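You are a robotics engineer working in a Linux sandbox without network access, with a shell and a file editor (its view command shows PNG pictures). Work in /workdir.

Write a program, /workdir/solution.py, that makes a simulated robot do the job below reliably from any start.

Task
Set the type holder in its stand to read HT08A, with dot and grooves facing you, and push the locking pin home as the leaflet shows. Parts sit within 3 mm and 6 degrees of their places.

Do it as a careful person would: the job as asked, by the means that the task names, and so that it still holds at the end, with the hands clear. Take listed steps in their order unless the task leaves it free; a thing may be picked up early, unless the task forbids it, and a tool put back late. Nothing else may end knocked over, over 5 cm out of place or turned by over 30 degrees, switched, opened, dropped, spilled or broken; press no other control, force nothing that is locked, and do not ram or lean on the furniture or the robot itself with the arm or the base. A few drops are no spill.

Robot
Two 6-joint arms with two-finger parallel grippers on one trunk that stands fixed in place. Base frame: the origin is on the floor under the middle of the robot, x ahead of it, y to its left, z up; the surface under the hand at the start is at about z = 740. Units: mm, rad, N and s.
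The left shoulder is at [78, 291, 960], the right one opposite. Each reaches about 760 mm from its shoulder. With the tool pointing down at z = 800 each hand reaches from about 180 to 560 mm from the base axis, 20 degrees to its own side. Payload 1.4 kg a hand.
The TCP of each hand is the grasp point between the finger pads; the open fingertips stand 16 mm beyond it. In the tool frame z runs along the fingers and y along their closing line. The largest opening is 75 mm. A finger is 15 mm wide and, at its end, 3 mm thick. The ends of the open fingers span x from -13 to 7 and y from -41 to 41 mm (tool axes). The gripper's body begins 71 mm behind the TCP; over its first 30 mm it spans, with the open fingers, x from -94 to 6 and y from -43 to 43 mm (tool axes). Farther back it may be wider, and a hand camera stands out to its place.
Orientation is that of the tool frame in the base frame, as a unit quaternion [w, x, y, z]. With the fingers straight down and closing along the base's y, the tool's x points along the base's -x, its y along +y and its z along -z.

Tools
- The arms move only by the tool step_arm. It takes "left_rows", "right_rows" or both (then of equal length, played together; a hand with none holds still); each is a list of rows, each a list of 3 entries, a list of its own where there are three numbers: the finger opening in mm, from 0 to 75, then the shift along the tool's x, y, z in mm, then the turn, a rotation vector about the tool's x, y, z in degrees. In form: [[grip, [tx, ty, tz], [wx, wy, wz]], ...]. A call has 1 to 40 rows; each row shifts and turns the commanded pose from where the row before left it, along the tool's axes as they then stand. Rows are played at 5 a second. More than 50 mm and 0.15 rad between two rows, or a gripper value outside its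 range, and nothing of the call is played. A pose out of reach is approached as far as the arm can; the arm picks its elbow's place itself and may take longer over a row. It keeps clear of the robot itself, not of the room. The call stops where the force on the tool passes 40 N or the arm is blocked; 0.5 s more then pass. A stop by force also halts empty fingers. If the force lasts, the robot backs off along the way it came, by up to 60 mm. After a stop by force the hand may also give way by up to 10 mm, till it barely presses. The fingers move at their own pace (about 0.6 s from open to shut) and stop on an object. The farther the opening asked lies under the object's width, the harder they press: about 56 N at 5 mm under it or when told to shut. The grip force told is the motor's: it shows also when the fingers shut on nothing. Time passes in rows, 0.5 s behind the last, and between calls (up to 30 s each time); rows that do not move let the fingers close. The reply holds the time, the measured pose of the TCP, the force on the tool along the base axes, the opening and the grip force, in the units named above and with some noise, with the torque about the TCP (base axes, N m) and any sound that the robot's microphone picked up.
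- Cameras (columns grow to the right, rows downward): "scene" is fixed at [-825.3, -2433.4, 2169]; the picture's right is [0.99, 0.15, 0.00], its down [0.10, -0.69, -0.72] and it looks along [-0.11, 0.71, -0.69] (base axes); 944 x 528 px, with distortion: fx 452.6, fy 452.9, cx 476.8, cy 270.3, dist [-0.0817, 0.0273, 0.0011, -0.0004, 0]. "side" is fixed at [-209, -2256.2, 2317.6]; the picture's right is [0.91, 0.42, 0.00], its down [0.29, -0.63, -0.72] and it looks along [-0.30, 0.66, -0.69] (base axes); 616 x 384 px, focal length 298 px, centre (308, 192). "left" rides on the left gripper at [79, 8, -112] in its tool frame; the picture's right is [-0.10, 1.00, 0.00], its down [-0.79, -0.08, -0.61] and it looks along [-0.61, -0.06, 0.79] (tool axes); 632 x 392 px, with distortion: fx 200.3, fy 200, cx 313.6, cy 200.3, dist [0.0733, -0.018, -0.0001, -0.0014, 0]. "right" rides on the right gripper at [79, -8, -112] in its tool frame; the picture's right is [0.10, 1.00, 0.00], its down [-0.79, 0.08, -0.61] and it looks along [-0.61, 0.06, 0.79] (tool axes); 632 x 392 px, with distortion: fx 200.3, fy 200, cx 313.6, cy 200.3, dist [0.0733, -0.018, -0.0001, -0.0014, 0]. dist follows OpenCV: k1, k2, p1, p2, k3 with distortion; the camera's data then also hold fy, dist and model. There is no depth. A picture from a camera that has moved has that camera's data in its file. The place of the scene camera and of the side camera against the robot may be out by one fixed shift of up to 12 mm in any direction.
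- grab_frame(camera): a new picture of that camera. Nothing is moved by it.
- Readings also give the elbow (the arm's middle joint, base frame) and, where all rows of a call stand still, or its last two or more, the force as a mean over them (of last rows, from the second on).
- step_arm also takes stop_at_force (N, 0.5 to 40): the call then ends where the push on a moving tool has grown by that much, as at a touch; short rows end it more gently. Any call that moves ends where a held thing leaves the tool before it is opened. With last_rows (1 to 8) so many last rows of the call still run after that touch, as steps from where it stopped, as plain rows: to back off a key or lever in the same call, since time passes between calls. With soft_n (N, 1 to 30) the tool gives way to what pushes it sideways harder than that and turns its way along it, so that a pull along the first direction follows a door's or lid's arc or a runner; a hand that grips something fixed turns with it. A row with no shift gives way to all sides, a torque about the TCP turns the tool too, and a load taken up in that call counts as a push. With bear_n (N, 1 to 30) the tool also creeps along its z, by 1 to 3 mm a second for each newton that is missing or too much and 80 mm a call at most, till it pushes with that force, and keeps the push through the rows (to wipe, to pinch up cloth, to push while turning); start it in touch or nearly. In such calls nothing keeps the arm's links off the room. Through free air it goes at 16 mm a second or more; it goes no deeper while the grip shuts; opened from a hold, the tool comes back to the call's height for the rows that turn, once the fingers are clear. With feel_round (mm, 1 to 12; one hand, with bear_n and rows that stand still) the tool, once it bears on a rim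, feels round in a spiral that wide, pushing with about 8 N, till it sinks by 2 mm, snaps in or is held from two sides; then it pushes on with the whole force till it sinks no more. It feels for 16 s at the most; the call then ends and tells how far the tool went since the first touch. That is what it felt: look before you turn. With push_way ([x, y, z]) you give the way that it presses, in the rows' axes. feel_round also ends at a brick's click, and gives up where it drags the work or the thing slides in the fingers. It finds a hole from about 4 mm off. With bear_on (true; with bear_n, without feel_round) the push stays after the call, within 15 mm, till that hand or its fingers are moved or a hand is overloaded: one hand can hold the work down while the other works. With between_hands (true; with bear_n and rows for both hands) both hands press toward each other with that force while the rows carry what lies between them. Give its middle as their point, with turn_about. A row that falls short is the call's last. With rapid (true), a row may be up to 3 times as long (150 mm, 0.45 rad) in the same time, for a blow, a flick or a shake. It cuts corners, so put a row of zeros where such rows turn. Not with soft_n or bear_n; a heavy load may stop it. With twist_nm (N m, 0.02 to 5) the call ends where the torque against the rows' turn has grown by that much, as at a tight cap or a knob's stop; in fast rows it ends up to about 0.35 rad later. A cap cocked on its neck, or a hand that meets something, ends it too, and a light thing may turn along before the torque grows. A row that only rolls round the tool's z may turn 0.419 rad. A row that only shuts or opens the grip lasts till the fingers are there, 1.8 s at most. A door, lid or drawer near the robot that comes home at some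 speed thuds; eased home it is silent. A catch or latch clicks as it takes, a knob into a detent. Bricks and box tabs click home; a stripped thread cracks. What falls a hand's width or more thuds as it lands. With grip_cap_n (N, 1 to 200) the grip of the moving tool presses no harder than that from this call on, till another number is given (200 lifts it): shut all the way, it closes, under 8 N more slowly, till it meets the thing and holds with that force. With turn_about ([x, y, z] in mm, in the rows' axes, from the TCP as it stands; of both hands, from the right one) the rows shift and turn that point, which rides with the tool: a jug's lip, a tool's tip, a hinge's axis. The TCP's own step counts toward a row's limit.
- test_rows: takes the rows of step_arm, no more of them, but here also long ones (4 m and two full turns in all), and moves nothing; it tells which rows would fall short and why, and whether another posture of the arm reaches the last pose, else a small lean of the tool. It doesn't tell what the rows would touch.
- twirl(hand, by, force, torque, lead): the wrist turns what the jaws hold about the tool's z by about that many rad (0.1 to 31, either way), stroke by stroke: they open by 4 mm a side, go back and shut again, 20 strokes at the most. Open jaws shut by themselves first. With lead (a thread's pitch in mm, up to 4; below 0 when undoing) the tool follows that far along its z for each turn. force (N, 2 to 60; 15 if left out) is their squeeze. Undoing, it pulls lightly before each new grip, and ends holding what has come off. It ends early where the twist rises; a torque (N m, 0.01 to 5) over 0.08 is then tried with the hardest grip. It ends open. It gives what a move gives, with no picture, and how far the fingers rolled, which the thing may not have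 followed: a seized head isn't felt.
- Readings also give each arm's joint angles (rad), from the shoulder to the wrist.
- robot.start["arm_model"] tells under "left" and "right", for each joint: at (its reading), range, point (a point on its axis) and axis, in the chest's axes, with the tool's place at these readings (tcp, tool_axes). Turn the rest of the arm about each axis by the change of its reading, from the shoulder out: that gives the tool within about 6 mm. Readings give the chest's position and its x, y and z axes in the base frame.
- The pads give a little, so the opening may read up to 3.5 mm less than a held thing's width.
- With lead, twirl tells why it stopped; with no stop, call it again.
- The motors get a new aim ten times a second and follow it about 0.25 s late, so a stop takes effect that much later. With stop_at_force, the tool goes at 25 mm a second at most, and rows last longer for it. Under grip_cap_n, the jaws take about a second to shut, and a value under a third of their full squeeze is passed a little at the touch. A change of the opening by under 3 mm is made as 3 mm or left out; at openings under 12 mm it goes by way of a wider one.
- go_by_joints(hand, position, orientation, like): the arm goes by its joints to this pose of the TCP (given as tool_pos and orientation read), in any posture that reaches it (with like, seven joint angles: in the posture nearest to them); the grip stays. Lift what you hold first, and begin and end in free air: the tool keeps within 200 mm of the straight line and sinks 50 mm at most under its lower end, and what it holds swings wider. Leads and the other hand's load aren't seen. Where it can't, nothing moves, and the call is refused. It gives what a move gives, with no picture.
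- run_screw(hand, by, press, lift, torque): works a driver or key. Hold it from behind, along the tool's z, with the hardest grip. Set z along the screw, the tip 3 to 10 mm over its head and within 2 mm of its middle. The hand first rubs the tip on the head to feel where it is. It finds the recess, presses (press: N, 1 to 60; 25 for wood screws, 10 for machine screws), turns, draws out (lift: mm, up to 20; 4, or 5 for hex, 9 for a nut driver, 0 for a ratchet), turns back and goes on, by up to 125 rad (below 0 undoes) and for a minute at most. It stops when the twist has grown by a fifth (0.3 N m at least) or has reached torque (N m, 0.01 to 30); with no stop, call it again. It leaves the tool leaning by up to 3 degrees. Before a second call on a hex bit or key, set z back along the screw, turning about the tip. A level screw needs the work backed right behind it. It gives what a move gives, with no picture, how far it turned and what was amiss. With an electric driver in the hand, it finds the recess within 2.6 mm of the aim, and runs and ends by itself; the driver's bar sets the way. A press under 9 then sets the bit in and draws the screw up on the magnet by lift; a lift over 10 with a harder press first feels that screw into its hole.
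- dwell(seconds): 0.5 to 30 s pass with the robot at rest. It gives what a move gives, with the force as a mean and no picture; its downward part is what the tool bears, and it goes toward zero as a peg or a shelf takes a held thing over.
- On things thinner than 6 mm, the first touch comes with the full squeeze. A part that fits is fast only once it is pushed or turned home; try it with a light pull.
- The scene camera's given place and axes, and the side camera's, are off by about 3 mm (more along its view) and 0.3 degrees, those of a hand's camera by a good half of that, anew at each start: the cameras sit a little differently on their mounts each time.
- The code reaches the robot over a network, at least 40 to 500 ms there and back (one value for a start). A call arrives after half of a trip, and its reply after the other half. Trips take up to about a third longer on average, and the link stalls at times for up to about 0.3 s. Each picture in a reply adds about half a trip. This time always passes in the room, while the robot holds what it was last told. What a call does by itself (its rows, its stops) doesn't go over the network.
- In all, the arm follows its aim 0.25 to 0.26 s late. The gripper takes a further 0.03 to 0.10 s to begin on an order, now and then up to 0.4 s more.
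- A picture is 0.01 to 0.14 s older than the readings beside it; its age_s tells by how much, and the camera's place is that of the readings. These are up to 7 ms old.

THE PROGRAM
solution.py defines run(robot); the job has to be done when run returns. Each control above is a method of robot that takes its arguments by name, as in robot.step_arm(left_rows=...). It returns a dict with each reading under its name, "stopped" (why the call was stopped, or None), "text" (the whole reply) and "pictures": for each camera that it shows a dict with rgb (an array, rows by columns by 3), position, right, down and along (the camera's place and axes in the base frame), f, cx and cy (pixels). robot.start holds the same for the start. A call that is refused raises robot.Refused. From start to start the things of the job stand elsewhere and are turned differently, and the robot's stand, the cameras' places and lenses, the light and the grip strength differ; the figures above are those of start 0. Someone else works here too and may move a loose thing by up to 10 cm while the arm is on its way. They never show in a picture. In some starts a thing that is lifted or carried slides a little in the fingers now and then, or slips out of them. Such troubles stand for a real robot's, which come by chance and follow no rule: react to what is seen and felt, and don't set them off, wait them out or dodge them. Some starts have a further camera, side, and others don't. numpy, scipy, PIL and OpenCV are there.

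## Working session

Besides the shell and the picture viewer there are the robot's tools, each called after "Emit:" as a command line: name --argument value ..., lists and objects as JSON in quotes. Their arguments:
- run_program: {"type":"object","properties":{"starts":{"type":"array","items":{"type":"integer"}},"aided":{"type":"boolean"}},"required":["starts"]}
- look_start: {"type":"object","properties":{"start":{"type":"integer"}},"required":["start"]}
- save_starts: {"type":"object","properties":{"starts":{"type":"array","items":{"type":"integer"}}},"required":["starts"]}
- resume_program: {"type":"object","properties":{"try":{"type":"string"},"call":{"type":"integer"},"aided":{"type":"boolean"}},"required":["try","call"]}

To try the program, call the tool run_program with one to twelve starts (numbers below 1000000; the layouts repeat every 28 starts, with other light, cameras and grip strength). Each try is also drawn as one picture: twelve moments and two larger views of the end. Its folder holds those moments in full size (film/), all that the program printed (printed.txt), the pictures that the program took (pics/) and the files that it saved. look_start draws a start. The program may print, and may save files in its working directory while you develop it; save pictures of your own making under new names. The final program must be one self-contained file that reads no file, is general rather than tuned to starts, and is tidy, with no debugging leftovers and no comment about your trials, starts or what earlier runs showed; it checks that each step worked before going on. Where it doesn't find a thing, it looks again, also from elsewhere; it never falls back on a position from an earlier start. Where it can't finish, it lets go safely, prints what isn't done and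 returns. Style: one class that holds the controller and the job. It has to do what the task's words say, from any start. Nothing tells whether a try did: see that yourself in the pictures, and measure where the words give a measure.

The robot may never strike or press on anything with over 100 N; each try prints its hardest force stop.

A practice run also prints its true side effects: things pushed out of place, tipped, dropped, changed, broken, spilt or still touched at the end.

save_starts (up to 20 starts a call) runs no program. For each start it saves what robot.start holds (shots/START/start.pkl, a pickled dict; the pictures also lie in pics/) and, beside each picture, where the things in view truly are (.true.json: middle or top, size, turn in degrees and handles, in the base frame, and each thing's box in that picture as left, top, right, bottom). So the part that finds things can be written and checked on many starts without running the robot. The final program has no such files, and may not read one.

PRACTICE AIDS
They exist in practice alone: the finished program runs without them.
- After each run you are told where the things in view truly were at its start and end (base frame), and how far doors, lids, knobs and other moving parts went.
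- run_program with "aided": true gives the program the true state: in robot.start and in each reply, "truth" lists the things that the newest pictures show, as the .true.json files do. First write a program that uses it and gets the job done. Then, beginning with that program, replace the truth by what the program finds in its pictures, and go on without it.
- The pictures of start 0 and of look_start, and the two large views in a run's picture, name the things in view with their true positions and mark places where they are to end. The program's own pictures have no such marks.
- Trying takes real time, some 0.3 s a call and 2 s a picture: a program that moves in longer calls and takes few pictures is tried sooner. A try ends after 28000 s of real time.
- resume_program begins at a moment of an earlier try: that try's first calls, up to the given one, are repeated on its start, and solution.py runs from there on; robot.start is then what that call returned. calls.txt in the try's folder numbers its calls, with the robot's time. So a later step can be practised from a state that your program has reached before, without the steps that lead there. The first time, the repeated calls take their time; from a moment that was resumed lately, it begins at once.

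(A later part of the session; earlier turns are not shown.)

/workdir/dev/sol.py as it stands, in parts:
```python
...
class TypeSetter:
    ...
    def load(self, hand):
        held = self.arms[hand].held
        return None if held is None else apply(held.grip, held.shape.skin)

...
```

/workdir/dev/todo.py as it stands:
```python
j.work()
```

View /workdir/pics/ends.png

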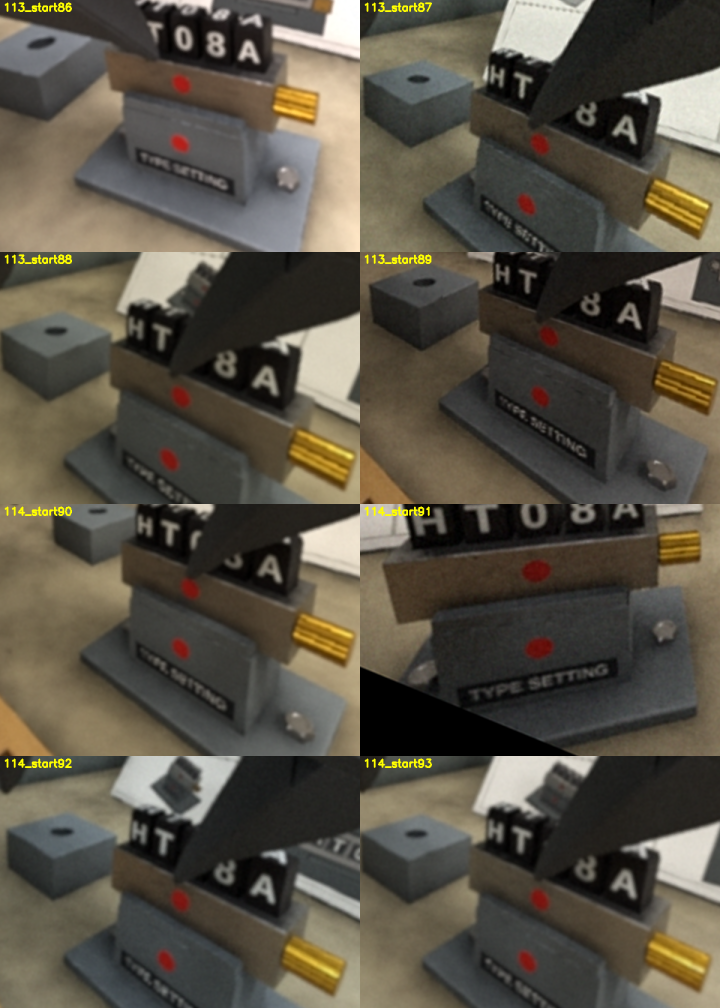

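Emit:
run_program --starts '[94,95,96,97]' --aided false

```text
start 94: the program ran to its end; ended at 1005 s after 483 calls; force stops 0; side effects: none; picture: runs/115_start94/film.png
truly, at the start (base frame, mm): type holder middle [490.0, 65.0, 773.0], turned -157.0 degrees; figure eight type middle [198.0, -28.0, 761.0], turned -60.0 degrees; letter a type middle [515.0, 204.0, 761.0], turned 20.0 degrees; letter h type middle [349.0, -209.0, 761.0], turned 57.0 degrees; figure zero type middle [417.0, -139.0, 761.0], turned -155.0 degrees; letter t type middle [231.0, -48.0, 761.0], turned 0.0 degrees; locking pin middle [358.0, 90.0, 759.0], turned -178.0 degrees; letter m type middle [337.0, 177.0, 767.0], turned -88.0 degrees; letter v type middle [289.0, 221.0, 767.0], turned -88.0 degrees; letter x type middle [293.0, 129.0, 767.0], turned -88.0 degrees; type block middle [315.0, 153.0, 748.0], turned -88.0 degrees; pin rest middle [300.0, -95.0, 752.0], turned -90.0 degrees; holder block middle [450.0, 200.0, 759.0], turned -90.0 degrees; medium collet middle [265.0, -265.0, 760.0], turned -90.0 degrees; chuck body middle [355.0, -268.0, 779.0], turned -90.0 degrees; chuck body middle [425.0, -268.0, 779.0], turned -90.0 degrees
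truly, at the end (base frame, mm): type holder middle [420.0, 51.0, 784.0], turned -90.0 degrees; figure eight type middle [419.0, 34.0, 818.0], turned -91.0 degrees; letter a type middle [419.0, 17.0, 818.0], turned -91.0 degrees; letter h type middle [420.0, 85.0, 818.0], turned -90.0 degrees; figure zero type middle [420.0, 51.0, 818.0], turned -90.0 degrees; letter t type middle [420.0, 68.0, 818.0], turned -90.0 degrees; locking pin middle [412.0, 40.0, 805.0], turned -90.0 degrees; large collet middle [265.0, -395.0, 760.0], turned -90.0 degrees; small collet middle [265.0, -330.0, 760.0], turned -90.0 degrees; chuck body middle [355.0, -268.0, 779.0], turned -90.0 degrees; medium collet middle [265.0, -265.0, 760.0], turned -90.0 degrees; knurled nut middle [270.0, -475.0, 752.0], turned -90.0 degrees; chuck body middle [425.0, -268.0, 779.0], turned -90.0 degrees; letter m type middle [337.0, 177.0, 767.0], turned -88.0 degrees; chuck block middle [425.0, -268.0, 755.0], turned -90.0 degrees; type block middle [315.0, 153.0, 748.0], turned -88.0 degrees
the right arm stopped short: out of reach
The holder reads HT08A and is locked.

start 95: the program ran to its end; ended at 945 s after 420 calls; force stops 0; side effects: none; picture: runs/115_start95/film.png
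truly, at the start (base frame, mm): type holder middle [246.0, 131.0, 773.0], turned -101.0 degrees; figure eight type middle [392.0, 35.0, 761.0], turned 123.0 degrees; letter a type middle [576.0, 87.0, 761.0], turned 143.0 degrees; letter h type middle [309.0, 288.0, 761.0], turned 126.0 degrees; figure zero type middle [441.0, 230.0, 761.0], turned -141.0 degrees; letter t type middle [549.0, 4.0, 761.0], turned -138.0 degrees; locking pin middle [281.0, -115.0, 745.0], turned -4.0 degrees; letter v type middle [317.0, 219.0, 767.0], turned -90.0 degrees; letter m type middle [363.0, 173.0, 767.0], turned -90.0 degrees; letter x type middle [317.0, 127.0, 767.0], turned -90.0 degrees; pin rest middle [350.0, -45.0, 752.0], turned -90.0 degrees; type block middle [340.0, 150.0, 748.0], turned -90.0 degrees; medium collet middle [315.0, -215.0, 760.0], turned -90.0 degrees; holder block middle [500.0, 250.0, 759.0], turned -90.0 degrees; chuck body middle [405.0, -218.0, 779.0], turned -90.0 degrees; small collet middle [315.0, -280.0, 760.0], turned -90.0 degrees
truly, at the end (base frame, mm): type holder middle [470.0, 100.0, 784.0], turned -90.0 degrees; figure eight type middle [469.0, 84.0, 818.0], turned -90.0 degrees; letter a type middle [470.0, 67.0, 818.0], turned -90.0 degrees; letter h type middle [470.0, 134.0, 818.0], turned -90.0 degrees; figure zero type middle [470.0, 100.0, 818.0], turned -90.0 degrees; letter t type middle [470.0, 117.0, 818.0], turned -90.0 degrees; locking pin middle [463.0, 89.0, 805.0], turned -91.0 degrees; large collet middle [315.0, -345.0, 760.0], turned -90.0 degrees; knurled nut middle [320.0, -425.0, 752.0], turned -90.0 degrees; small collet middle [315.0, -280.0, 760.0], turned -90.0 degrees; letter v type middle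 [317.0, 219.0, 767.0], turned -90.0 degrees; medium collet middle [315.0, -215.0, 760.0], turned -90.0 degrees; chuck body middle [405.0, -218.0, 779.0], turned -90.0 degrees; letter m type middle [363.0, 173.0, 767.0], turned -90.0 degrees; chuck body middle [475.0, -218.0, 779.0], turned -90.0 degrees; letter x type middle [317.0, 127.0, 767.0], turned -90.0 degrees
The holder reads HT08A and is locked.

start 96: the program ran to its end; ended at 1020 s after 478 calls; force stops 0; side effects: none; picture: runs/115_start96/film.png
truly, at the start (base frame, mm): type holder middle [476.0, 131.0, 773.0], turned 76.0 degrees; figure eight type middle [573.0, -98.0, 761.0], turned 38.0 degrees; letter a type middle [306.0, 63.0, 761.0], turned -70.0 degrees; letter h type middle [346.0, -47.0, 761.0], turned -171.0 degrees; figure zero type middle [414.0, -13.0, 761.0], turned 162.0 degrees; letter t type middle [494.0, -56.0, 761.0], turned -123.0 degrees; locking pin middle [354.0, -210.0, 745.0], turned -145.0 degrees; letter v type middle [367.0, 169.0, 767.0], turned -90.0 degrees; letter x type middle [367.0, 77.0, 767.0], turned -90.0 degrees; pin rest middle [381.0, -132.0, 752.0], turned -80.0 degrees; letter m type middle [413.0, 123.0, 767.0], turned -90.0 degrees; type block middle [390.0, 100.0, 748.0], turned -90.0 degrees; medium collet middle [365.0, -265.0, 760.0], turned -90.0 degrees; chuck body middle [455.0, -268.0, 779.0], turned -90.0 degrees; small collet middle [365.0, -330.0, 760.0], turned -90.0 degrees; chuck body middle [525.0, -268.0, 779.0], turned -90.0 degrees
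truly, at the end (base frame, mm): type holder middle [520.0, 51.0, 784.0], turned -90.0 degrees; figure eight type middle [520.0, 34.0, 818.0], turned -90.0 degrees; letter a type middle [520.0, 17.0, 818.0], turned -91.0 degrees; letter h type middle [519.0, 85.0, 818.0], turned -91.0 degrees; figure zero type middle [520.0, 51.0, 818.0], turned -91.0 degrees; letter t type middle [520.0, 68.0, 818.0], turned -90.0 degrees; locking pin middle [513.0, 40.0, 805.0], turned -90.0 degrees; large collet middle [365.0, -395.0, 760.0], turned -90.0 degrees; small collet middle [365.0, -330.0, 760.0], turned -90.0 degrees; medium collet middle [365.0, -265.0, 760.0], turned -90.0 degrees; knurled nut middle [370.0, -475.0, 752.0], turned -90.0 degrees; chuck body middle [455.0, -268.0, 779.0], turned -90.0 degrees; letter v type middle [367.0, 169.0, 767.0], turned -90.0 degrees; chuck body middle [525.0, -268.0, 779.0], turned -90.0 degrees; chuck block middle [525.0, -268.0, 755.0], turned -90.0 degrees; letter m type middle [413.0, 123.0, 767.0], turned -90.0 degrees
the type 8 is not where it was
The holder reads HT08A and is locked.

start 97: the program ran to its end; ended at 910 s after 404 calls; force stops 0; side effects: none; picture: runs/115_start97/film.png
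truly, at the start (base frame, mm): type holder middle [481.0, 222.0, 773.0], turned 60.0 degrees; figure eight type middle [446.0, 295.0, 761.0], turned 14.0 degrees; letter a type middle [374.0, 245.0, 761.0], turned -81.0 degrees; letter h type middle [472.0, -67.0, 761.0], turned -46.0 degrees; figure zero type middle [298.0, 29.0, 761.0], turned 75.0 degrees; letter t type middle [457.0, 33.0, 761.0], turned 129.0 degrees; locking pin middle [430.0, -185.0, 745.0], turned 4.0 degrees; letter v type middle [367.0, 169.0, 767.0], turned -90.0 degrees; large collet middle [365.0, -395.0, 760.0], turned -90.0 degrees; letter m type middle [413.0, 123.0, 767.0], turned -90.0 degrees; knurled nut middle [370.0, -475.0, 752.0], turned -90.0 degrees; small collet middle [365.0, -330.0, 760.0], turned -90.0 degrees; letter x type middle [367.0, 77.0, 767.0], turned -90.0 degrees; type block middle [390.0, 100.0, 748.0], turned -90.0 degrees; medium collet middle [365.0, -265.0, 760.0], turned -90.0 degrees; chuck body middle [455.0, -268.0, 779.0], turned -90.0 degrees
truly, at the end (base frame, mm): type holder middle [520.0, 51.0, 784.0], turned -90.0 degrees; figure eight type middle [519.0, 34.0, 818.0], turned -91.0 degrees; letter a type middle [520.0, 16.0, 818.0], turned -90.0 degrees; letter h type middle [520.0, 84.0, 818.0], turned -90.0 degrees; figure zero type middle [520.0, 51.0, 818.0], turned -91.0 degrees; letter t type middle [520.0, 68.0, 818.0], turned -90.0 degrees; locking pin middle [512.0, 40.0, 805.0], turned -91.0 degrees; large collet middle [365.0, -395.0, 760.0], turned -90.0 degrees; small collet middle [365.0, -330.0, 760.0], turned -90.0 degrees; medium collet middle [365.0, -265.0, 760.0], turned -90.0 degrees; knurled nut middle [370.0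, -475.0, 752.0], turned -90.0 degrees; chuck body middle [455.0, -268.0, 779.0], turned -90.0 degrees; letter v type middle [367.0, 169.0, 767.0], turned -90.0 degrees; chuck body middle [525.0, -268.0, 779.0], turned -90.0 degrees; letter m type middle [413.0, 123.0, 767.0], turned -90.0 degrees; chuck block middle [525.0, -268.0, 755.0], turned -90.0 degrees
the right arm stopped short: stopped in row 5 (right hand): the held thing left the tool; the commanded pose is now the measured one
the pin is not in the grip
The holder reads HT08A and is locked.
```

Emit:
run_program --starts '[98,99,100,101]' --aided false

```text
start 98: the program ran to its end; ended at 881 s after 436 calls; force stops 0; side effects: none; picture: runs/116_start98/film.png
truly, at the start (base frame, mm): type holder middle [551.0, 281.0, 773.0], turned -112.0 degrees; figure eight type middle [572.0, 180.0, 761.0], turned -5.0 degrees; letter a type middle [399.0, 73.0, 758.0], turned 58.0 degrees; letter h type middle [460.0, 277.0, 761.0], turned 95.0 degrees; figure zero type middle [467.0, -35.0, 747.0], turned 81.0 degrees; letter t type middle [547.0, 66.0, 761.0], turned 35.0 degrees; locking pin middle [252.0, 151.0, 745.0], turned -47.0 degrees; letter v type middle [317.0, 169.0, 767.0], turned -90.0 degrees; pin rest middle [350.0, -95.0, 752.0], turned -90.0 degrees; letter x type middle [317.0, 77.0, 767.0], turned -90.0 degrees; letter m type middle [363.0, 123.0, 767.0], turned -90.0 degrees; medium collet middle [315.0, -265.0, 760.0], turned -90.0 degrees; type block middle [340.0, 100.0, 748.0], turned -90.0 degrees; holder block middle [500.0, 200.0, 759.0], turned -90.0 degrees; chuck body middle [405.0, -268.0, 779.0], turned -90.0 degrees; small collet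 middle [315.0, -330.0, 760.0], turned -90.0 degrees
truly, at the end (base frame, mm): type holder middle [470.0, 51.0, 784.0], turned -90.0 degrees; figure eight type middle [470.0, 34.0, 818.0], turned -91.0 degrees; letter a type middle [470.0, 16.0, 818.0], turned -90.0 degrees; letter h type middle [470.0, 85.0, 818.0], turned -90.0 degrees; figure zero type middle [470.0, 51.0, 818.0], turned -90.0 degrees; letter t type middle [470.0, 67.0, 818.0], turned -90.0 degrees; locking pin middle [463.0, 40.0, 805.0], turned -90.0 degrees; large collet middle [315.0, -395.0, 760.0], turned -90.0 degrees; small collet middle [315.0, -330.0, 760.0], turned -90.0 degrees; medium collet middle [315.0, -265.0, 760.0], turned -90.0 degrees; chuck body middle [405.0, -268.0, 779.0], turned -90.0 degrees; knurled nut middle [320.0, -475.0, 752.0], turned -90.0 degrees; letter v type middle [317.0, 169.0, 767.0], turned -90.0 degrees; chuck body middle [475.0, -268.0, 779.0], turned -90.0 degrees; chuck block middle [475.0, -268.0, 755.0], turned -90.0 degrees; letter m type middle [363.0, 123.0, 767.0], turned -90.0 degrees
The holder reads HT08A and is locked.

start 99: the program ran to its end; ended at 843 s after 417 calls; force stops 0; side effects: none; picture: runs/116_start99/film.png
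truly, at the start (base frame, mm): type holder middle [504.0, 127.0, 773.0], turned -47.0 degrees; figure eight type middle [319.0, -182.0, 761.0], turned 61.0 degrees; letter a type middle [254.0, -167.0, 761.0], turned 120.0 degrees; letter h type middle [262.0, -95.0, 761.0], turned -25.0 degrees; figure zero type middle [396.0, -42.0, 761.0], turned 158.0 degrees; letter t type middle [369.0, 165.0, 761.0], turned 137.0 degrees; locking pin middle [283.0, -5.0, 745.0], turned 66.0 degrees; chuck body middle [355.0, -268.0, 779.0], turned -90.0 degrees; pin rest middle [319.0, -55.0, 752.0], turned -82.0 degrees; medium collet middle [265.0, -265.0, 760.0], turned -90.0 degrees; letter m type middle [304.0, 163.0, 767.0], turned -82.0 degrees; letter x type middle [264.0, 111.0, 767.0], turned -82.0 degrees; letter v type middle [252.0, 202.0, 767.0], turned -82.0 degrees; chuck body middle [425.0, -268.0, 779.0], turned -90.0 degrees; type block middle [284.0, 137.0, 748.0], turned -82.0 degrees; chuck block middle [425.0, -268.0, 755.0], turned -90.0 degrees
truly, at the end (base frame, mm): type holder middle [420.0, 51.0, 784.0], turned -91.0 degrees; figure eight type middle [420.0, 33.0, 818.0], turned -91.0 degrees; letter a type middle [419.0, 17.0, 818.0], turned -90.0 degrees; letter h type middle [420.0, 84.0, 818.0], turned -91.0 degrees; figure zero type middle [420.0, 51.0, 818.0], turned -90.0 degrees; letter t type middle [420.0, 67.0, 818.0], turned -91.0 degrees; locking pin middle [413.0, 40.0, 805.0], turned -91.0 degrees; large collet middle [265.0, -395.0, 760.0], turned -90.0 degrees; small collet middle [265.0, -330.0, 760.0], turned -90.0 degrees; chuck body middle [355.0, -268.0, 779.0], turned -90.0 degrees; medium collet middle [265.0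, -265.0, 760.0], turned -90.0 degrees; knurled nut middle [270.0, -475.0, 752.0], turned -90.0 degrees; chuck body middle [425.0, -268.0, 779.0], turned -90.0 degrees; chuck block middle [425.0, -268.0, 755.0], turned -90.0 degrees; chuck body middle [495.0, -268.0, 779.0], turned -90.0 degrees; type block middle [284.0, 137.0, 748.0], turned -82.0 degrees
The holder reads HT08A and is locked.

start 100: the program ran to its end; ended at 822 s after 425 calls; force stops 0; side effects: none; picture: runs/116_start100/film.png
truly, at the start (base frame, mm): type holder middle [584.0, 310.0, 773.0], turned -48.0 degrees; figure eight type middle [606.0, -61.0, 761.0], turned -100.0 degrees; letter a type middle [418.0, -179.0, 761.0], turned 156.0 degrees; letter h type middle [318.0, 209.0, 761.0], turned -14.0 degrees; figure zero type middle [499.0, 138.0, 761.0], turned 0.0 degrees; letter t type middle [283.0, -56.0, 761.0], turned 145.0 degrees; locking pin middle [496.0, -125.0, 745.0], turned 40.0 degrees; letter v type middle [367.0, 169.0, 767.0], turned -90.0 degrees; letter x type middle [367.0, 77.0, 767.0], turned -90.0 degrees; letter m type middle [413.0, 123.0, 767.0], turned -90.0 degrees; pin rest middle [400.0, -95.0, 752.0], turned -90.0 degrees; type block middle [390.0, 100.0, 748.0], turned -90.0 degrees; medium collet middle [365.0, -265.0, 760.0], turned -90.0 degrees; chuck body middle [455.0, -268.0, 779.0], turned -90.0 degrees; small collet middle [365.0, -330.0, 760.0], turned -90.0 degrees; chuck body middle [525.0, -268.0, 779.0], turned -90.0 degrees
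truly, at the end (base frame, mm): type holder middle [520.0, 50.0, 784.0], turned -90.0 degrees; figure eight type middle [520.0, 34.0, 818.0], turned -90.0 degrees; letter a type middle [520.0, 17.0, 818.0], turned -90.0 degrees; letter h type middle [520.0, 84.0, 818.0], turned -90.0 degrees; figure zero type middle [520.0, 51.0, 818.0], turned -90.0 degrees; letter t type middle [520.0, 68.0, 818.0], turned -90.0 degrees; locking pin middle [512.0, 39.0, 805.0], turned -90.0 degrees; large collet middle [365.0, -395.0, 760.0], turned -90.0 degrees; small collet middle [365.0, -330.0, 760.0], turned -90.0 degrees; medium collet middle [365.0, -265.0, 760.0], turned -90.0 degrees; knurled nut middle [370.0, -475.0, 752.0], turned -90.0 degrees; chuck body middle [455.0, -268.0, 779.0], turned -90.0 degrees; letter v type middle [367.0, 169.0, 767.0], turned -90.0 degrees; chuck body middle [525.0, -268.0, 779.0], turned -90.0 degrees; chuck block middle [525.0, -268.0, 755.0], turned -90.0 degrees; letter m type middle [413.0, 123.0, 767.0], turned -90.0 degrees
The holder reads HT08A and is locked.

start 101: the program ran to its end; ended at 941 s after 468 calls; force stops 0; side effects: none; picture: runs/116_start101/film.png
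truly, at the start (base frame, mm): type holder middle [518.0, 135.0, 773.0], turned 86.0 degrees; figure eight type middle [484.0, -120.0, 761.0], turned -135.0 degrees; letter a type middle [463.0, 156.0, 761.0], turned 36.0 degrees; letter h type middle [624.0, 37.0, 761.0], turned 47.0 degrees; figure zero type middle [474.0, 238.0, 761.0], turned -49.0 degrees; letter t type middle [336.0, -163.0, 761.0], turned 159.0 degrees; locking pin middle [506.0, -34.0, 750.0], turned 125.0 degrees; letter v type middle [367.0, 169.0, 767.0], turned -90.0 degrees; large collet middle [365.0, -395.0, 760.0], turned -90.0 degrees; small collet middle [365.0, -330.0, 760.0], turned -90.0 degrees; knurled nut middle [370.0, -475.0, 752.0], turned -90.0 degrees; letter m type middle [413.0, 123.0, 767.0], turned -90.0 degrees; medium collet middle [365.0, -265.0, 760.0], turned -90.0 degrees; letter x type middle [367.0, 77.0, 767.0], turned -90.0 degrees; type block middle [390.0, 100.0, 748.0], turned -90.0 degrees; holder block middle [550.0, 200.0, 759.0], turned -90.0 degrees
truly, at the end (base frame, mm): type holder middle [520.0, 51.0, 784.0], turned -90.0 degrees; figure eight type middle [520.0, 34.0, 818.0], turned -90.0 degrees; letter a type middle [520.0, 17.0, 818.0], turned -91.0 degrees; letter h type middle [520.0, 85.0, 818.0], turned -90.0 degrees; figure zero type middle [520.0, 50.0, 818.0], turned -90.0 degrees; letter t type middle [520.0, 68.0, 818.0], turned -90.0 degrees; locking pin middle [512.0, 39.0, 805.0], turned -90.0 degrees; large collet middle [365.0, -395.0, 760.0], turned -90.0 degrees; small collet middle [365.0, -330.0, 760.0], turned -90.0 degrees; medium collet middle [365.0, -265.0, 760.0], turned -90.0 degrees; knurled nut middle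 [370.0, -475.0, 752.0], turned -90.0 degrees; letter v type middle [367.0, 169.0, 767.0], turned -90.0 degrees; chuck body middle [455.0, -268.0, 779.0], turned -90.0 degrees; letter m type middle [413.0, 123.0, 767.0], turned -90.0 degrees; chuck body middle [525.0, -268.0, 779.0], turned -90.0 degrees; letter x type middle [367.0, 77.0, 767.0], turned -90.0 degrees
the left arm stopped short: stopped in row 7 (left hand): the held thing left the tool; the commanded pose is now the measured one
the holder is not in the grip
The holder reads HT08A and is locked.
```

Emit:
run_program --starts '[102,103,104,105]' --aided false

```text
start 102: the program ran to its end; ended at 1275 s after 647 calls; force stops 0; side effects: none; picture: runs/117_start102/film.png
truly, at the start (base frame, mm): type holder middle [569.0, 415.0, 773.0], turned -80.0 degrees; figure eight type middle [495.0, 104.0, 769.0], turned 41.0 degrees; letter a type middle [381.0, -96.0, 761.0], turned 94.0 degrees; letter h type middle [330.0, 76.0, 761.0], turned -150.0 degrees; figure zero type middle [489.0, 386.0, 761.0], turned -121.0 degrees; letter t type middle [487.0, 2.0, 761.0], turned -77.0 degrees; locking pin middle [442.0, 74.0, 745.0], turned -179.0 degrees; letter v type middle [317.0, 269.0, 767.0], turned -90.0 degrees; knurled nut middle [320.0, -375.0, 752.0], turned -90.0 degrees; large collet middle [315.0, -295.0, 760.0], turned -90.0 degrees; letter m type middle [363.0, 223.0, 767.0], turned -90.0 degrees; small collet middle [315.0, -230.0, 760.0], turned -90.0 degrees; letter x type middle [317.0, 177.0, 767.0], turned -90.0 degrees; type block middle [340.0, 200.0, 748.0], turned -90.0 degrees; medium collet middle [315.0, -165.0, 760.0], turned -90.0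 degrees; chuck body middle [405.0, -168.0, 779.0], turned -90.0 degrees
truly, at the end (base frame, mm): type holder middle [470.0, 151.0, 784.0], turned -90.0 degrees; figure eight type middle [470.0, 134.0, 818.0], turned -90.0 degrees; letter a type middle [470.0, 116.0, 818.0], turned -90.0 degrees; letter h type middle [470.0, 185.0, 818.0], turned -90.0 degrees; figure zero type middle [470.0, 151.0, 818.0], turned -90.0 degrees; letter t type middle [470.0, 168.0, 818.0], turned -90.0 degrees; locking pin middle [463.0, 139.0, 805.0], turned -90.0 degrees; letter v type middle [317.0, 269.0, 767.0], turned -90.0 degrees; knurled nut middle [320.0, -375.0, 752.0], turned -90.0 degrees; large collet middle [315.0, -295.0, 760.0], turned -90.0 degrees; letter m type middle [363.0, 223.0, 767.0], turned -90.0 degrees; small collet middle [315.0, -230.0, 760.0], turned -90.0 degrees; letter x type middle [317.0, 177.0, 767.0], turned -90.0 degrees; type block middle [340.0, 200.0, 748.0], turned -90.0 degrees; chuck body middle [405.0, -168.0, 779.0], turned -90.0 degrees; medium collet middle [315.0, -165.0, 760.0], turned -90.0 degrees
the holder is not in the grip
the holder is not in the grip
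the holder is not where it was
The holder reads HT08A and is locked.

start 103: the program ran to its end; ended at 840 s after 432 calls; force stops 0; side effects: none; picture: runs/117_start103/film.png
truly, at the start (base frame, mm): type holder middle [559.0, 94.0, 773.0], turned 90.0 degrees; figure eight type middle [441.0, 209.0, 761.0], turned 161.0 degrees; letter a type middle [312.0, -107.0, 761.0], turned -40.0 degrees; letter h type middle [502.0, 84.0, 769.0], turned 38.0 degrees; figure zero type middle [468.0, -13.0, 761.0], turned 141.0 degrees; letter t type middle [408.0, 160.0, 761.0], turned 10.0 degrees; locking pin middle [420.0, -84.0, 745.0], turned 81.0 degrees; letter x type middle [317.0, 127.0, 767.0], turned -90.0 degrees; letter m type middle [363.0, 173.0, 767.0], turned -90.0 degrees; medium collet middle [315.0, -215.0, 760.0], turned -90.0 degrees; type block middle [340.0, 150.0, 748.0], turned -90.0 degrees; letter v type middle [317.0, 219.0, 767.0], turned -90.0 degrees; chuck body middle [405.0, -218.0, 779.0], turned -90.0 degrees; small collet middle [315.0, -280.0, 760.0], turned -90.0 degrees; pin rest middle [380.0, -15.0, 752.0], turned -88.0 degrees; chuck body middle [475.0, -218.0, 779.0], turned -90.0 degrees
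truly, at the end (base frame, mm): type holder middle [470.0, 100.0, 784.0], turned -90.0 degrees; figure eight type middle [470.0, 84.0, 818.0], turned -90.0 degrees; letter a type middle [470.0, 67.0, 818.0], turned -90.0 degrees; letter h type middle [470.0, 135.0, 818.0], turned -90.0 degrees; figure zero type middle [470.0, 100.0, 818.0], turned -90.0 degrees; letter t type middle [470.0, 118.0, 818.0], turned -90.0 degrees; locking pin middle [462.0, 89.0, 805.0], turned -90.0 degrees; large collet middle [315.0, -345.0, 760.0], turned -90.0 degrees; knurled nut middle [320.0, -425.0, 752.0], turned -90.0 degrees; small collet middle [315.0, -280.0, 760.0], turned -90.0 degrees; letter v type middle [317.0, 219.0, 767.0], turned -90.0 degrees; medium collet middle [315.0, -215.0, 760.0], turned -90.0 degrees; chuck body middle [405.0, -218.0, 779.0], turned -90.0 degrees; letter m type middle [363.0, 173.0, 767.0], turned -90.0 degrees; chuck body middle [475.0, -218.0, 779.0], turned -90.0 degrees; letter x type middle [317.0, 127.0, 767.0], turned -90.0 degrees
The holder reads HT08A and is locked.

start 104: the program ran to its end; ended at 805 s after 418 calls; force stops 0; side effects: none; picture: runs/117_start104/film.png
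truly, at the start (base frame, mm): type holder middle [402.0, 147.0, 761.0], turned -91.0 degrees; figure eight type middle [400.0, 49.0, 761.0], turned -100.0 degrees; letter a type middle [523.0, 4.0, 761.0], turned -174.0 degrees; letter h type middle [547.0, 182.0, 761.0], turned 1.0 degrees; figure zero type middle [504.0, 67.0, 769.0], turned 16.0 degrees; letter t type middle [474.0, -74.0, 761.0], turned 179.0 degrees; locking pin middle [367.0, -59.0, 745.0], turned -87.0 degrees; letter x type middle [316.0, 127.0, 767.0], turned -90.0 degrees; letter m type middle [337.0, 174.0, 763.0], turned -91.0 degrees; letter v type middle [316.0, 219.0, 767.0], turned -90.0 degrees; type block middle [339.0, 150.0, 748.0], turned -90.0 degrees; pin rest middle [321.0, -53.0, 752.0], turned -115.0 degrees; medium collet middle [315.0, -215.0, 760.0], turned -90.0 degrees; holder block middle [500.0, 250.0, 759.0], turned -90.0 degrees; chuck body middle [405.0, -218.0, 779.0], turned -90.0 degrees; small collet middle [315.0, -280.0, 760.0], turned -90.0 degrees
truly, at the end (base frame, mm): type holder middle [470.0, 101.0, 784.0], turned -91.0 degrees; figure eight type middle [470.0, 83.0, 818.0], turned -91.0 degrees; letter a type middle [470.0, 67.0, 818.0], turned -91.0 degrees; letter h type middle [470.0, 134.0, 818.0], turned -91.0 degrees; figure zero type middle [470.0, 101.0, 818.0], turned -91.0 degrees; letter t type middle [470.0, 118.0, 818.0], turned -91.0 degrees; locking pin middle [462.0, 89.0, 805.0], turned -91.0 degrees; large collet middle [315.0, -345.0, 760.0], turned -90.0 degrees; knurled nut middle [320.0, -425.0, 752.0], turned -90.0 degrees; small collet middle [315.0, -280.0, 760.0], turned -90.0 degrees; letter m type middle [337.0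, 174.0, 763.0], turned -91.0 degrees; medium collet middle [315.0, -215.0, 760.0], turned -90.0 degrees; chuck body middle [405.0, -218.0, 779.0], turned -90.0 degrees; letter x type middle [316.0, 127.0, 767.0], turned -90.0 degrees; type block middle [338.0, 150.0, 748.0], turned -90.0 degrees; holder block middle [500.0, 250.0, 759.0], turned -90.0 degrees
The holder reads HT08A and is locked.

start 105: the program ran to its end; ended at 1410 s after 616 calls; force stops 0; side effects: type pin on the floor; picture: runs/117_start105/film.png
truly, at the start (base frame, mm): type holder middle [469.0, 91.0, 773.0], turned -108.0 degrees; figure eight type middle [244.0, -30.0, 761.0], turned 129.0 degrees; letter a type middle [401.0, 105.0, 769.0], turned -122.0 degrees; letter h type middle [188.0, 67.0, 761.0], turned 175.0 degrees; figure zero type middle [317.0, 291.0, 761.0], turned 89.0 degrees; letter t type middle [476.0, 294.0, 761.0], turned -64.0 degrees; locking pin middle [198.0, 152.0, 745.0], turned 106.0 degrees; letter x type middle [267.0, 77.0, 767.0], turned -90.0 degrees; pin rest middle [300.0, -95.0, 752.0], turned -90.0 degrees; letter v type middle [267.0, 169.0, 767.0], turned -90.0 degrees; letter m type middle [313.0, 123.0, 767.0], turned -90.0 degrees; type block middle [290.0, 100.0, 748.0], turned -90.0 degrees; holder block middle [450.0, 200.0, 759.0], turned -90.0 degrees; medium collet middle [265.0, -265.0, 760.0], turned -90.0 degrees; chuck body middle [355.0, -268.0, 779.0], turned -90.0 degrees; chuck body middle [425.0, -268.0, 779.0], turned -90.0 degrees
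truly, at the end (base frame, mm): type holder middle [420.0, 50.0, 784.0], turned -90.0 degrees; figure eight type middle [419.0, 33.0, 818.0], turned -91.0 degrees; letter a type middle [420.0, 16.0, 818.0], turned -91.0 degrees; letter h type middle [420.0, 84.0, 818.0], turned -91.0 degrees; figure zero type middle [420.0, 49.0, 818.0], turned -90.0 degrees; letter t type middle [419.0, 67.0, 818.0], turned -91.0 degrees; large collet middle [265.0, -395.0, 760.0], turned -90.0 degrees; small collet middle [265.0, -330.0, 760.0], turned -90.0 degrees; chuck body middle [355.0, -268.0, 779.0], turned -90.0 degrees; medium collet middle [265.0, -265.0, 760.0], turned -90.0 degrees; chuck body middle [425.0, -268.0, 779.0], turned -90.0 degrees; knurled nut middle [270.0, -475.0, 752.0], turned -90.0 degrees; chuck block middle [425.0, -268.0, 755.0], turned -90.0 degrees; chuck body middle [495.0, -268.0, 779.0], turned -90.0 degrees; holder block middle [450.0, 200.0, 759.0], turned -90.0 degrees; letter m type middle [313.0, 123.0, 767.0], turned -90.0 degrees
the left arm stopped short: out of reach
the pin is not in the grip
the left arm stopped short: stopped in row 12 (left hand): the arm was blocked (forearm on something outside); the commanded pose is now the measured one
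Not in place: pin
```

```bash
cd /workdir; cat runs/117_start105/printed.txt; cat dev/exp.py | head -120; cat dev/dbg.py | head -40; ls runs | grep -E "start(21|49|77)$"
```

```text
the left arm stopped short: out of reach
the pin is not in the grip
the left arm stopped short: stopped in row 12 (left hand): the arm was blocked (forearm on something outside); the commanded pose is now the measured one
Not in place: pin
from dbg import *
import traceback,warnings; warnings.filterwarnings("ignore","Gimbal")
class Counted:
    def __init__(s,r,n=0): s.r=r; s.start=r.start; s.n=n; s.Refused=r.Refused; s.T={}
    def __getattr__(s,n):
        def f(**kw):
            s.n+=1; o=getattr(s.r,n)(**kw); s.last=o
            if n=='grab_frame' and o.get('truth'): s.T={NAMES.get(t['name'],t['name']):t for t in o['truth']}
            if n=='test_rows' and ('short' in o['text'] and 'no row' not in o['text'].lower()): print('   test_rows',o['text'][:200].replace(chr(10),' | '))
            if o.get('stopped'): print('   !! stopped',o['stopped'],'call',s.n)
            return o
        return f
def f1(v): return '['+' '.join(f'{x:.1f}' for x in v)+']'
KEEP=False
class X(TypeSetter):
    before=None
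    def say(s,*a): print(f'[{s.robot.n} t{s.reply["clock"]:.0f}]',*a,file=LOG,flush=True)
    def advance(s,name):
        s.ck(name); return super().advance(name)
    def ck(s,name):
        r=s.robot; s.robot=None; s.n0=r.n; rep=s.reply; s.reply={k:v for k,v in rep.items() if k not in('pictures','truth')}
        dump(s,f'/workdir/dev/ck/run/{os.getcwd().split("start")[-1]}_{rep["clock"]:.1f}.pkl'); s.robot=r
        s.say('== CK',name)
    def take_stock(s):
        if s.room: return
        super().take_stock(); s.say('stock',' '.join(f'{n}:{t.agreement:.2f}'+('' if t.sure else '?') for n,t in s.parts.items()),'unread',len(s.unread()),'stand',ps(s.stand.pose))
    def lay_down(s,h): s.say('!! lay_down'); super().lay_down(h)
    def best_plan(s,T,seats,only=None):
        p=super().best_plan(T,seats,only)
        if p: s.say('plan',T.name,p.hand,f'c{p.cost:.1f} o{p.opening:.0f}'+(f' SKEW{p.skew.round()}' if np.isfinite(p.opening) and np.any(p.skew) else ''),gdesc(p.grasp),f'low {f1(p.seat.low)}' if p.seat else 'rest '+(ps(p.rest) if p.rest is not None else 'ANY'))
        else: s.say('plan NONE',T.name,ps(T.pose))
        return p
    def shot(s,tag,views,things,centre=None,keep=False):
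        if KEEP or keep: dump(Record(views=[Record(**{k:x for k,x in v.__dict__.items() if k in('pose','lens','rgb','clear','hand')}) for v in views],things=things,others=s.others(*things),truth=s.robot.T.get(things[0].name),before=X.before,hue={h:a.hue for h,a in s.arms.items()},tools={h:s.tool(h) for h in HANDS},stand=s.stand.pose),f'{s.robot.n:03d}_{tag}.pkl')
        grid([draw(v,things,size=400,centre=centre or things[0],pad=22,others=s.others(*things),dots=tag!='insp',gain=1.6 if tag=='insp' else 1) for v in views],3,f'{s.robot.n:03d}_{tag}.png')
    def check_place(s,hand,T,reach):
        X.before=b=T.pose
        try: return super().check_place(hand,T,reach)
        finally: s.shot('place',[X.seen],[T]); s.say('  place',f1(twist_between(X.seen.reckoned@inv(s.arms[hand].mount),X.seen.pose@inv(s.arms[hand].mount))*[1,1,1,57,57,57]),f'a{T.agreement:.2f} n{T.samples:.0f}',f1(twist_between(b,T.pose)*[1,1,1,57,57,57]))
    all=[]; log=None
    def look(s,hand): s.__class__.seen=super().look(hand); X.all=X.all[-3:]+[s.seen]; X.log is not None and X.log.append(s.seen); return s.seen
    def two_views(s,*a):
        V=super().two_views(*a); X.V=V
        if len(V)<2: s.say('  ONE VIEW'); s.keep('oneview',a)
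        return V
    def keep(s,tag,extra=None):
        r=s.robot; s.robot=None; s.reply={k:v for k,v in s.reply.items() if k not in('pictures','truth')}
        dump((s,extra),f'{r.n:03d}_{tag}.pkl'); s.robot=r
    def measure_grip(s,hand,points,axis,anchored,*a):
        T=s.arms[hand].held; b=T.grip; X.before=T.pose; g=super().measure_grip(hand,points,axis,anchored,*a)
        s.say('  grip',f'w{s.opening(hand)} a{T.agreement:.2f}','anch',*[f'{getattr(v,"agreement",0):.2f}' for v in X.V],'slip',f1(twist_between(b,T.grip)*[1,1,1,57,57,57]),'corr',f1(twist_between(T.grip,g)*[1,1,1,57,57,57]))
        T.pose=s.tool(hand)@g; s.shot('grip',X.V,[T]+(s.fixed if anchored else []))
        if T.shape is TYPE or T.agreement<0.42:
            dump(Record(views=[Record(**{k:x for k,x in v.__dict__.items() if k in('pose','lens','rgb','clear','hand','trusted')}) for v in X.V],thing=T,before=b,others=s.others(),mount=true_mount(s.arms[hand]),anchored=anchored,again=bool(a and a[0]),width=s.opening(hand)),f'{s.robot.n:03d}_mg.pkl')
        return g
    seat=None
    def play(s,hand,aims):
        try: super().play(hand,aims)
        except Trouble: s.say('PLAY',ps(aims[-1]),s.reply['stopped'],[l for l in s.reply['text'].split(chr(10)) if 'reach' in l],s.arm_gap(hand,[s.tool(hand)])); raise
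    def renew_aim(s,hand):
        a=s.arms[hand]; was=a.astray; t=s.tool(hand); super().renew_aim(hand)
        if was: s.say('  !! renew',not a.astray,f1(twist_between(t,s.tool(hand))*[1,1,1,57,57,57]))
    def follow(s,hand,poses,force=np.zeros(3),*a,**k):
        super().follow(hand,poses,force,*a,**k); T=s.arms[hand].held
        if sys._getframe(1).f_code.co_name=='push': s.say('    push',len(poses),f1(force),f1(sys._getframe(2).f_locals['tip']()[:3,3]),s.reply[hand+'_ft_force'])
        f=sys._getframe(2)
        if f.f_code.co_name=='find_bore' and 'down' in f.f_locals: L=f.f_locals; s.say('    probe',L['down'],L['aside'],sys._getframe(1).f_code.co_name,f1((inv(L['seat'].hole)@s.tool(hand)@L['grip']@L['seat'].foot)[:3,3]),s.reply[hand+'_ft_force'])
        if X.seat and T and np.any(force):
            g=sys._getframe(2).f_locals.get('grip',T.grip); P=inv(X.seat.hole)@s.tool(hand)@g@X.seat.foot
            X.stages.append(f1(apply(P,X.seat.low)-X.seat.low)+f'{np.array(s.reply[hand+"_ft_force"])@X.seat.hole[:3,2]:.0f}')
    def lead_in(s,hand,T,seat,grip):
        X.stages=[]; X.seat=seat; ok=None
        try: ok=super().lead_in(hand,T,seat,grip); return ok
        finally: s.say('  lead',ok,' '.join(X.stages).replace('  ',' ').replace('[ ','[')); X.seat=None
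    def let_go(s,hand):
        T=s.arms[hand].held; f=sys._getframe(1)
        super().let_go(hand)
    def touch_down(s,hand,tool,way,depths,short):
        r=super().touch_down(hand,tool,way,depths,short); s.say('  down',r,f'{(s.tool(hand)[:3,3]-tool[:3,3])@way:.1f}',s.reply[hand+'_ft_force']); return r
    def find_bore(s,hand,seat,grip):
        n=s.robot.n; ok=super().find_bore(hand,seat,grip); s.say('  bore',ok is not None,'calls',s.robot.n-n,f1((inv(seat.hole)@s.tool(hand)@grip@seat.foot)[:3,3])); return ok
    def drive(s,hand,seat,grip):
        n=s.robot.n; super().drive(hand,seat,grip); s.say('  drive calls',s.robot.n-n,f1((inv(seat.hole)@s.tool(hand)@grip@seat.foot)[:3,3]))
    def check_seat(s,T,seat,views):
        X.all=list(views)
        try: super().check_seat(T,seat,views)
        finally:
            t=s.robot.T.get(T.name); s.say('  seat',f'a{T.agreement:.2f}',[round(float(v.agreement),2) for v in X.all],f1(twist_between(seat_pose(seat,-seat.depth),T.pose)*[1,1,1,57,57,57]),t and (t['centre'],t['yaw'],t['tilt']) or '')
            s.shot('seat',X.all,[T]+[o for o in s.fixed if o is not T])
    def find(s,name):
        super().find(name); s.say('  find',name,name in s.parts and ps(s.parts[name].pose),'unread',len(s.unread()))
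    def inspect(s,T):
        X.log=[]; r=super().inspect(T); V=X.log; X.log=None
        if V:
            s.shot('insp',V,[T],keep=True); s.say('  elev',[int(np.degrees(np.arcsin(unit(v.pose[:3,3]-T.pose[:3,3])[2]))) for v in V],[int(norm(v.pose[:3,3]-T.pose[:3,3])) for v in V])
        s.say('  inspect',T.name,r,f'a{T.agreement:.2f} e{getattr(T,"evidence",0):.0f}',ps(T.pose)); return r
    def attempt(s,action,*a):
        def logged(*a):
            try: return action(*a)
            except Trouble as e: s.say('!!',e); raise
            except Exception: s.say('!!!! EXC'); traceback.print_exc(file=LOG); raise
        if action==s.recover:
            try: logged()
            except Exception: pass
        else: super().attempt(logged,*a)
def run(robot):
    global T0,LOG; T0=time.time(); LOG=open('log.txt','w'); out=sys.stdout; sys.stdout=open('prints.txt','w') if 'work' in open('/workdir/dev/todo.py').read() else LOG
    if robot.start.get('clock',0)>0:
        F=glob.glob(f'/workdir/dev/ck/run/{os.getcwd().split("start")[-1]}_*.pkl'); c=robot.start['clock']; gap=lambda f:abs(float(f.split('_')[-1][:-4])-c)
        best=min(map(gap,F)); f=max([f for f in F if gap(f)<best+1.5],key=os.path.getmtime); print('resume',c,f)
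        j=undump(f); j.room.__dict__.setdefault('front',j.stand.pose[0,3]-250); j.__dict__.setdefault('shifted',[]); j.__dict__.setdefault('rested',[]); j.surveys=j.surveys if isinstance(j.surveys,list) else []; j.robot=Counted(robot,j.n0); j.note(robot.start); [(a.masks.clear(),a.__dict__.setdefault('stops',0),a.__dict__.setdefault('astray',False),a.__dict__.setdefault('ends',arm_geometry(robot.start['arm_model'][h] if 'arm_model' in robot.start else pickle.load(open('/workdir/shots/0/start.pkl','rb'))['arm_model'][h]).ends)) for h,a in j.arms.items()]
    else: j=X(Counted(robot))
    try: exec(open('/workdir/dev/todo.py').read(),{**globals(),'j':j})
    except Exception: traceback.print_exc(file=LOG)
    j.say('end',round(time.time()-T0)); sys.stdout=out
import sys,pickle,time,os
sys.path.insert(0,'/workdir/dev')
from sol import *
np.set_printoptions(precision=2,suppress=True,linewidth=190)
DOWN=ry(180)
class Logged:
    def __init__(s,r): s.r=r; s.start=r.start; s.log=[('start',{},r.start)]; s.Refused=r.Refused
    def __getattr__(s,n):
        def f(**kw):
            o=getattr(s.r,n)(**kw); s.log.append((n,kw,o)); return o
        return f
    def save(s): pickle.dump(s.log,open('log.pkl','wb'))
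class Fake:
    class Refused(Exception): pass
    def __init__(s,L): s.start=L[0][2]
    def grab_frame(s,camera): return s.next
def load(run):
    import glob
    d=glob.glob(f'/workdir/runs/{int(run):03d}_*')[0] if str(run).isdigit() else run
    L=pickle.load(open(d+'/log.pkl','rb'))
    if L[0][2].get('clock',0)>0: L[0]=('start',{},pickle.load(open('/workdir/shots/%d/start.pkl'%int(d.split('start')[-1]),'rb')))
    r=Fake(L); j=TypeSetter(r); j.dir=d; j.L=L
    return j
def views(j,upto=None):
    j.views=[]
    for i,(n,kw,o) in enumerate(j.L[1:],1):
        if 'clock' in o: j.note(o)
        if n=='grab_frame':
            j.robot.next=o; v=TypeSetter.look(j,kw['camera']); v.call=i; v.truth=o.get('truth'); j.views.append(v)
            if upto and len(j.views)>=upto: break
    return j.views
def showcal(j):
    for h,a in j.arms.items():
        p=a.errors; print(h,'off',np.degrees(p[:6]),'mount',p[6:9],np.degrees(p[9:12]),'sag',np.degrees(p[12:18]),'back',np.degrees(p[18:24]),'base',p[24:27],np.degrees(p[27:29]))
def grid(ims,cols=3,out='/workdir/pics/m.png'):
    ims=[np.dstack([i]*3) if i.ndim==2 else i for i in ims]
    rows=[ims[i:i+cols] for i in range(0,len(ims),cols)]
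    rows=[np.hstack([np.pad(i,((0,max(j.shape[0] for j in r)-i.shape[0]),(0,3),(0,0))) for i in r]) for r in rows if r]
    W=max(r.shape[1] for r in rows); cv2.imwrite(out,np.vstack([np.pad(r,((0,3),(0,W-r.shape[1]),(0,0))) for r in rows])[...,::-1].astype(np.uint8))
def euler(M): return Rotation.from_matrix(M[:3,:3]).as_euler('xyz',True)
072_start21
075_start21
077_start21
081_start21
081_start49
110_start77
```

```bash
cd /workdir && awk '{print $1,$2,$4}' runs/117_start105/calls.txt | awk '$3!="step_arm"{printf "%s@%s:%s ", $1,int($2),substr($3,1,2)}' | fold -w 220 | tail -12; ls runs/117_start105/film
```

```text
4@8:gr 7@15:gr 10@21:gr 13@27:gr 16@36:gr 19@41:gr 22@47:gr 25@53:gr 28@58:gr 32@68:gr 35@74:gr 38@79:gr 41@84:gr 44@89:gr 47@94:gr 50@102:gr 53@109:gr 56@115:gr 59@120:gr 62@126:gr 63@157:te 65@164:gr 67@166:gr 77@182:t
e 80@188:gr 96@227:gr 98@229:gr 105@242:gr 107@247:gr 109@250:gr 110@251:gr 124@281:gr 127@291:gr 129@304:gr 131@307:gr 143@329:gr 144@329:te 146@334:gr 148@337:gr 149@338:gr 164@367:gr 165@368:te 168@377:gr 170@390:gr 1
72@392:gr 181@409:gr 182@410:te 184@413:gr 186@417:gr 187@417:gr 203@448:gr 206@457:gr 208@462:gr 210@467:gr 212@483:gr 214@486:gr 226@510:gr 227@511:te 229@516:gr 231@519:gr 232@520:te 234@522:gr 250@553:gr 253@562:gr 2
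56@579:gr 258@582:gr 265@599:gr 266@600:te 268@603:gr 270@607:gr 271@607:te 273@610:gr 289@641:gr 290@642:te 293@650:gr 295@659:gr 297@662:gr 304@676:gr 305@677:te 307@680:gr 309@683:gr 310@684:te 312@688:gr 328@719:gr 3
29@719:te 332@728:gr 335@753:gr 340@777:go 342@779:gr 344@782:gr 355@801:gr 357@805:gr 358@806:gr 360@812:gr 362@816:gr 364@820:gr 368@831:gr 371@838:gr 374@844:gr 377@854:gr 380@859:gr 383@865:gr 387@876:gr 390@883:gr 3
93@888:gr 396@892:gr 399@898:gr 402@903:gr 405@911:gr 408@919:gr 411@924:gr 414@930:gr 417@936:gr 419@943:gr 420@943:gr 422@950:gr 424@954:gr 426@959:gr 429@970:gr 433@984:gr 436@990:gr 439@999:gr 442@1005:gr 445@1011:gr
 448@1016:gr 451@1022:gr 455@1032:gr 458@1040:gr 461@1046:gr 464@1055:gr 467@1062:gr 470@1068:gr 473@1073:gr 476@1079:gr 480@1091:gr 483@1097:gr 486@1104:gr 489@1114:gr 492@1119:gr 495@1126:gr 499@1137:gr 502@1143:gr 505
@1148:gr 508@1153:gr 511@1158:gr 514@1166:gr 517@1173:gr 520@1179:gr 522@1185:gr 523@1186:gr 525@1193:gr 527@1197:gr 529@1201:gr 532@1213:gr 536@1227:gr 539@1236:gr 542@1242:gr 545@1247:gr 548@1253:gr 552@1263:gr 555@126
9:gr 558@1276:gr 561@1282:gr 564@1287:gr 567@1293:gr 571@1303:gr 574@1310:gr 577@1316:gr 580@1326:gr 583@1337:go 587@1346:gr 590@1352:gr 593@1358:gr 596@1364:gr 600@1374:gr 603@1380:gr 606@1388:gr 609@1393:gr 612@1399:gr
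 615@1405:gr 00_0s.png
01_40s.png
02_79s.png
03_157s.png
04_227s.png
05_322s.png
06_462s.png
07_640s.png
08_831s.png
09_1031s.png
10_1211s.png
11_1410s.png
```

```bash
cd /workdir && ls runs/117_start105/pics | grep png | sort -n | sed -n '68,86p' | tr '\n' ' '; sed -n '330,356p' runs/117_start105/calls.txt | tr '\n' ';'; ./L 77 'pin|!!' 110 | tail -12 | cut -c1-200
```

```text
333_right.png 337_right.png 339_right.png 341_right.png 349_right.png 352_left.png 354_right.png 357_left.png 374_right.png 378_right.png 382_left.png 389_left.png 391_left.png 403_left.png 405_left.png 406_left.png 408_left.png 410_left.png 412_left.png 330 724.4 s step_arm;331 728.5 s step_arm;332 728.9 s grab_frame;333 749.6 s step_arm;334 753.1 s step_arm;335 753.4 s grab_frame;336 755.4 s step_arm;337 756.6 s step_arm;338 759.6 s step_arm;339 760.9 s step_arm;340 777.0 s go_by_joints;341 779.5 s step_arm;342 779.8 s grab_frame;343 782.4 s step_arm;344 782.7 s grab_frame;345 785.1 s step_arm;346 786.3 s step_arm;347 787.6 s step_arm;348 789.5 s step_arm;349 790.9 s step_arm;350 792.1 s step_arm;351 793.4 s step_arm;352 796.5 s step_arm;353 797.9 s step_arm;354 801.5 s step_arm;355 801.8 s grab_frame;356 805.0 s step_arm;runs/110_start77
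[62 t108] stock holder:0.67 pin:0.68 T:0.75 8:0.67 A:0.64 M:0.78 X:0.80 V:0.82 0:0.82? H:0.58 unread 1 stand [408.21  48.11 740.22] [  0.24   0.03 -89.9 ]
[323 t629] == CK pin
[323 t629] plan pin left c44.4 o26 [ 9.  -3.   6.5] x[-0.   0.9  0.3] z[-0.   0.3 -0.9] rest [288.47 291.53 747.66] [  0.   -2.9 -45. ]
[346 t678] == CK pin
[346 t678] plan pin right c15.7 o30 [12.   -1.37  3.76] x[ 0.9  0.2 -0.5] z[-0.5  0.3 -0.8] low [0.0 0.0 0.0]
```

```bash
cd /workdir && python3 - <<'EOF'
import cv2, numpy as np, json, glob, re
d='runs/117_start105/pics/'
F=sorted(glob.glob(d+'*t.png'),key=lambda f:int(re.findall(r'(\d+)_[a-z]+\.png',f)[0]))
print([ (i,f.split('/')[-1][:-4]) for i,f in enumerate(F)][78:92])
ims=[]
for n in ('405_left','406_left','408_left','410_left','412_left'):
    j=json.load(open(d+n+'.json')); print(n,j['position'],np.round(j['along'],2))
EOF
```

```text
[(78, '403_left'), (79, '405_left'), (80, '406_left'), (81, '408_left'), (82, '410_left'), (83, '412_left'), (84, '417_right'), (85, '420_right'), (86, '423_right'), (87, '426_right'), (88, '429_right'), (89, '432_right'), (90, '437_left'), (91, '440_left')]
405_left [226.7, 253.9, 1005.0] [ 0.38 -0.58 -0.72]
406_left [226.7, 253.9, 1005.0] [ 0.38 -0.58 -0.72]
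408_left [119.3, 194.4, 1006.0] [ 0.65 -0.12 -0.75]
410_left [98.4, 63.7, 969.2] [ 0.69  0.45 -0.56]
412_left [215.4, 87.3, 989.9] [ 0.16  0.64 -0.75]
```

```bash
cd /workdir && python3 - <<'EOF'
import cv2, numpy as np, json, glob, re
d='runs/117_start105/pics/'
F=sorted(glob.glob(d+'*t.png'),key=lambda f:int(re.findall(r'(\d+)_[a-z]+\.png',f)[0]))
G=[int(l.split()[0]) for l in open('runs/117_start105/calls.txt') if 'grab' in l]
print(len(F),len(G))
off=len(F)-len(G)
M={g:F[i+off] for i,g in enumerate(G)}
ims=[]
for g in (335,342,344,355):
    j=json.load(open(M[g][:-4]+'.json')); print(g,M[g],j['position'],np.round(j['along'],2))
    im=cv2.imread(M[g]); cv2.putText(im,str(g),(5,20),0,0.7,(0,255,255),2); ims.append(im)
cv2.imwrite('pics/m.png',np.vstack([np.hstack(ims[:2]),np.hstack(ims[2:])]))
EOF
```

```text
167 165
335 runs/117_start105/pics/382_left.png [172.2, 185.8, 963.6] [ 0.24 -0.42 -0.88]
342 runs/117_start105/pics/389_left.png [219.3, 244.6, 960.4] [ 0.05 -0.61 -0.79]
344 runs/117_start105/pics/391_left.png [202.2, 231.8, 893.0] [ 0.05 -0.61 -0.79]
355 runs/117_start105/pics/403_left.png [324.8, 170.1, 972.5] [-0.12 -0.37 -0.92]
```

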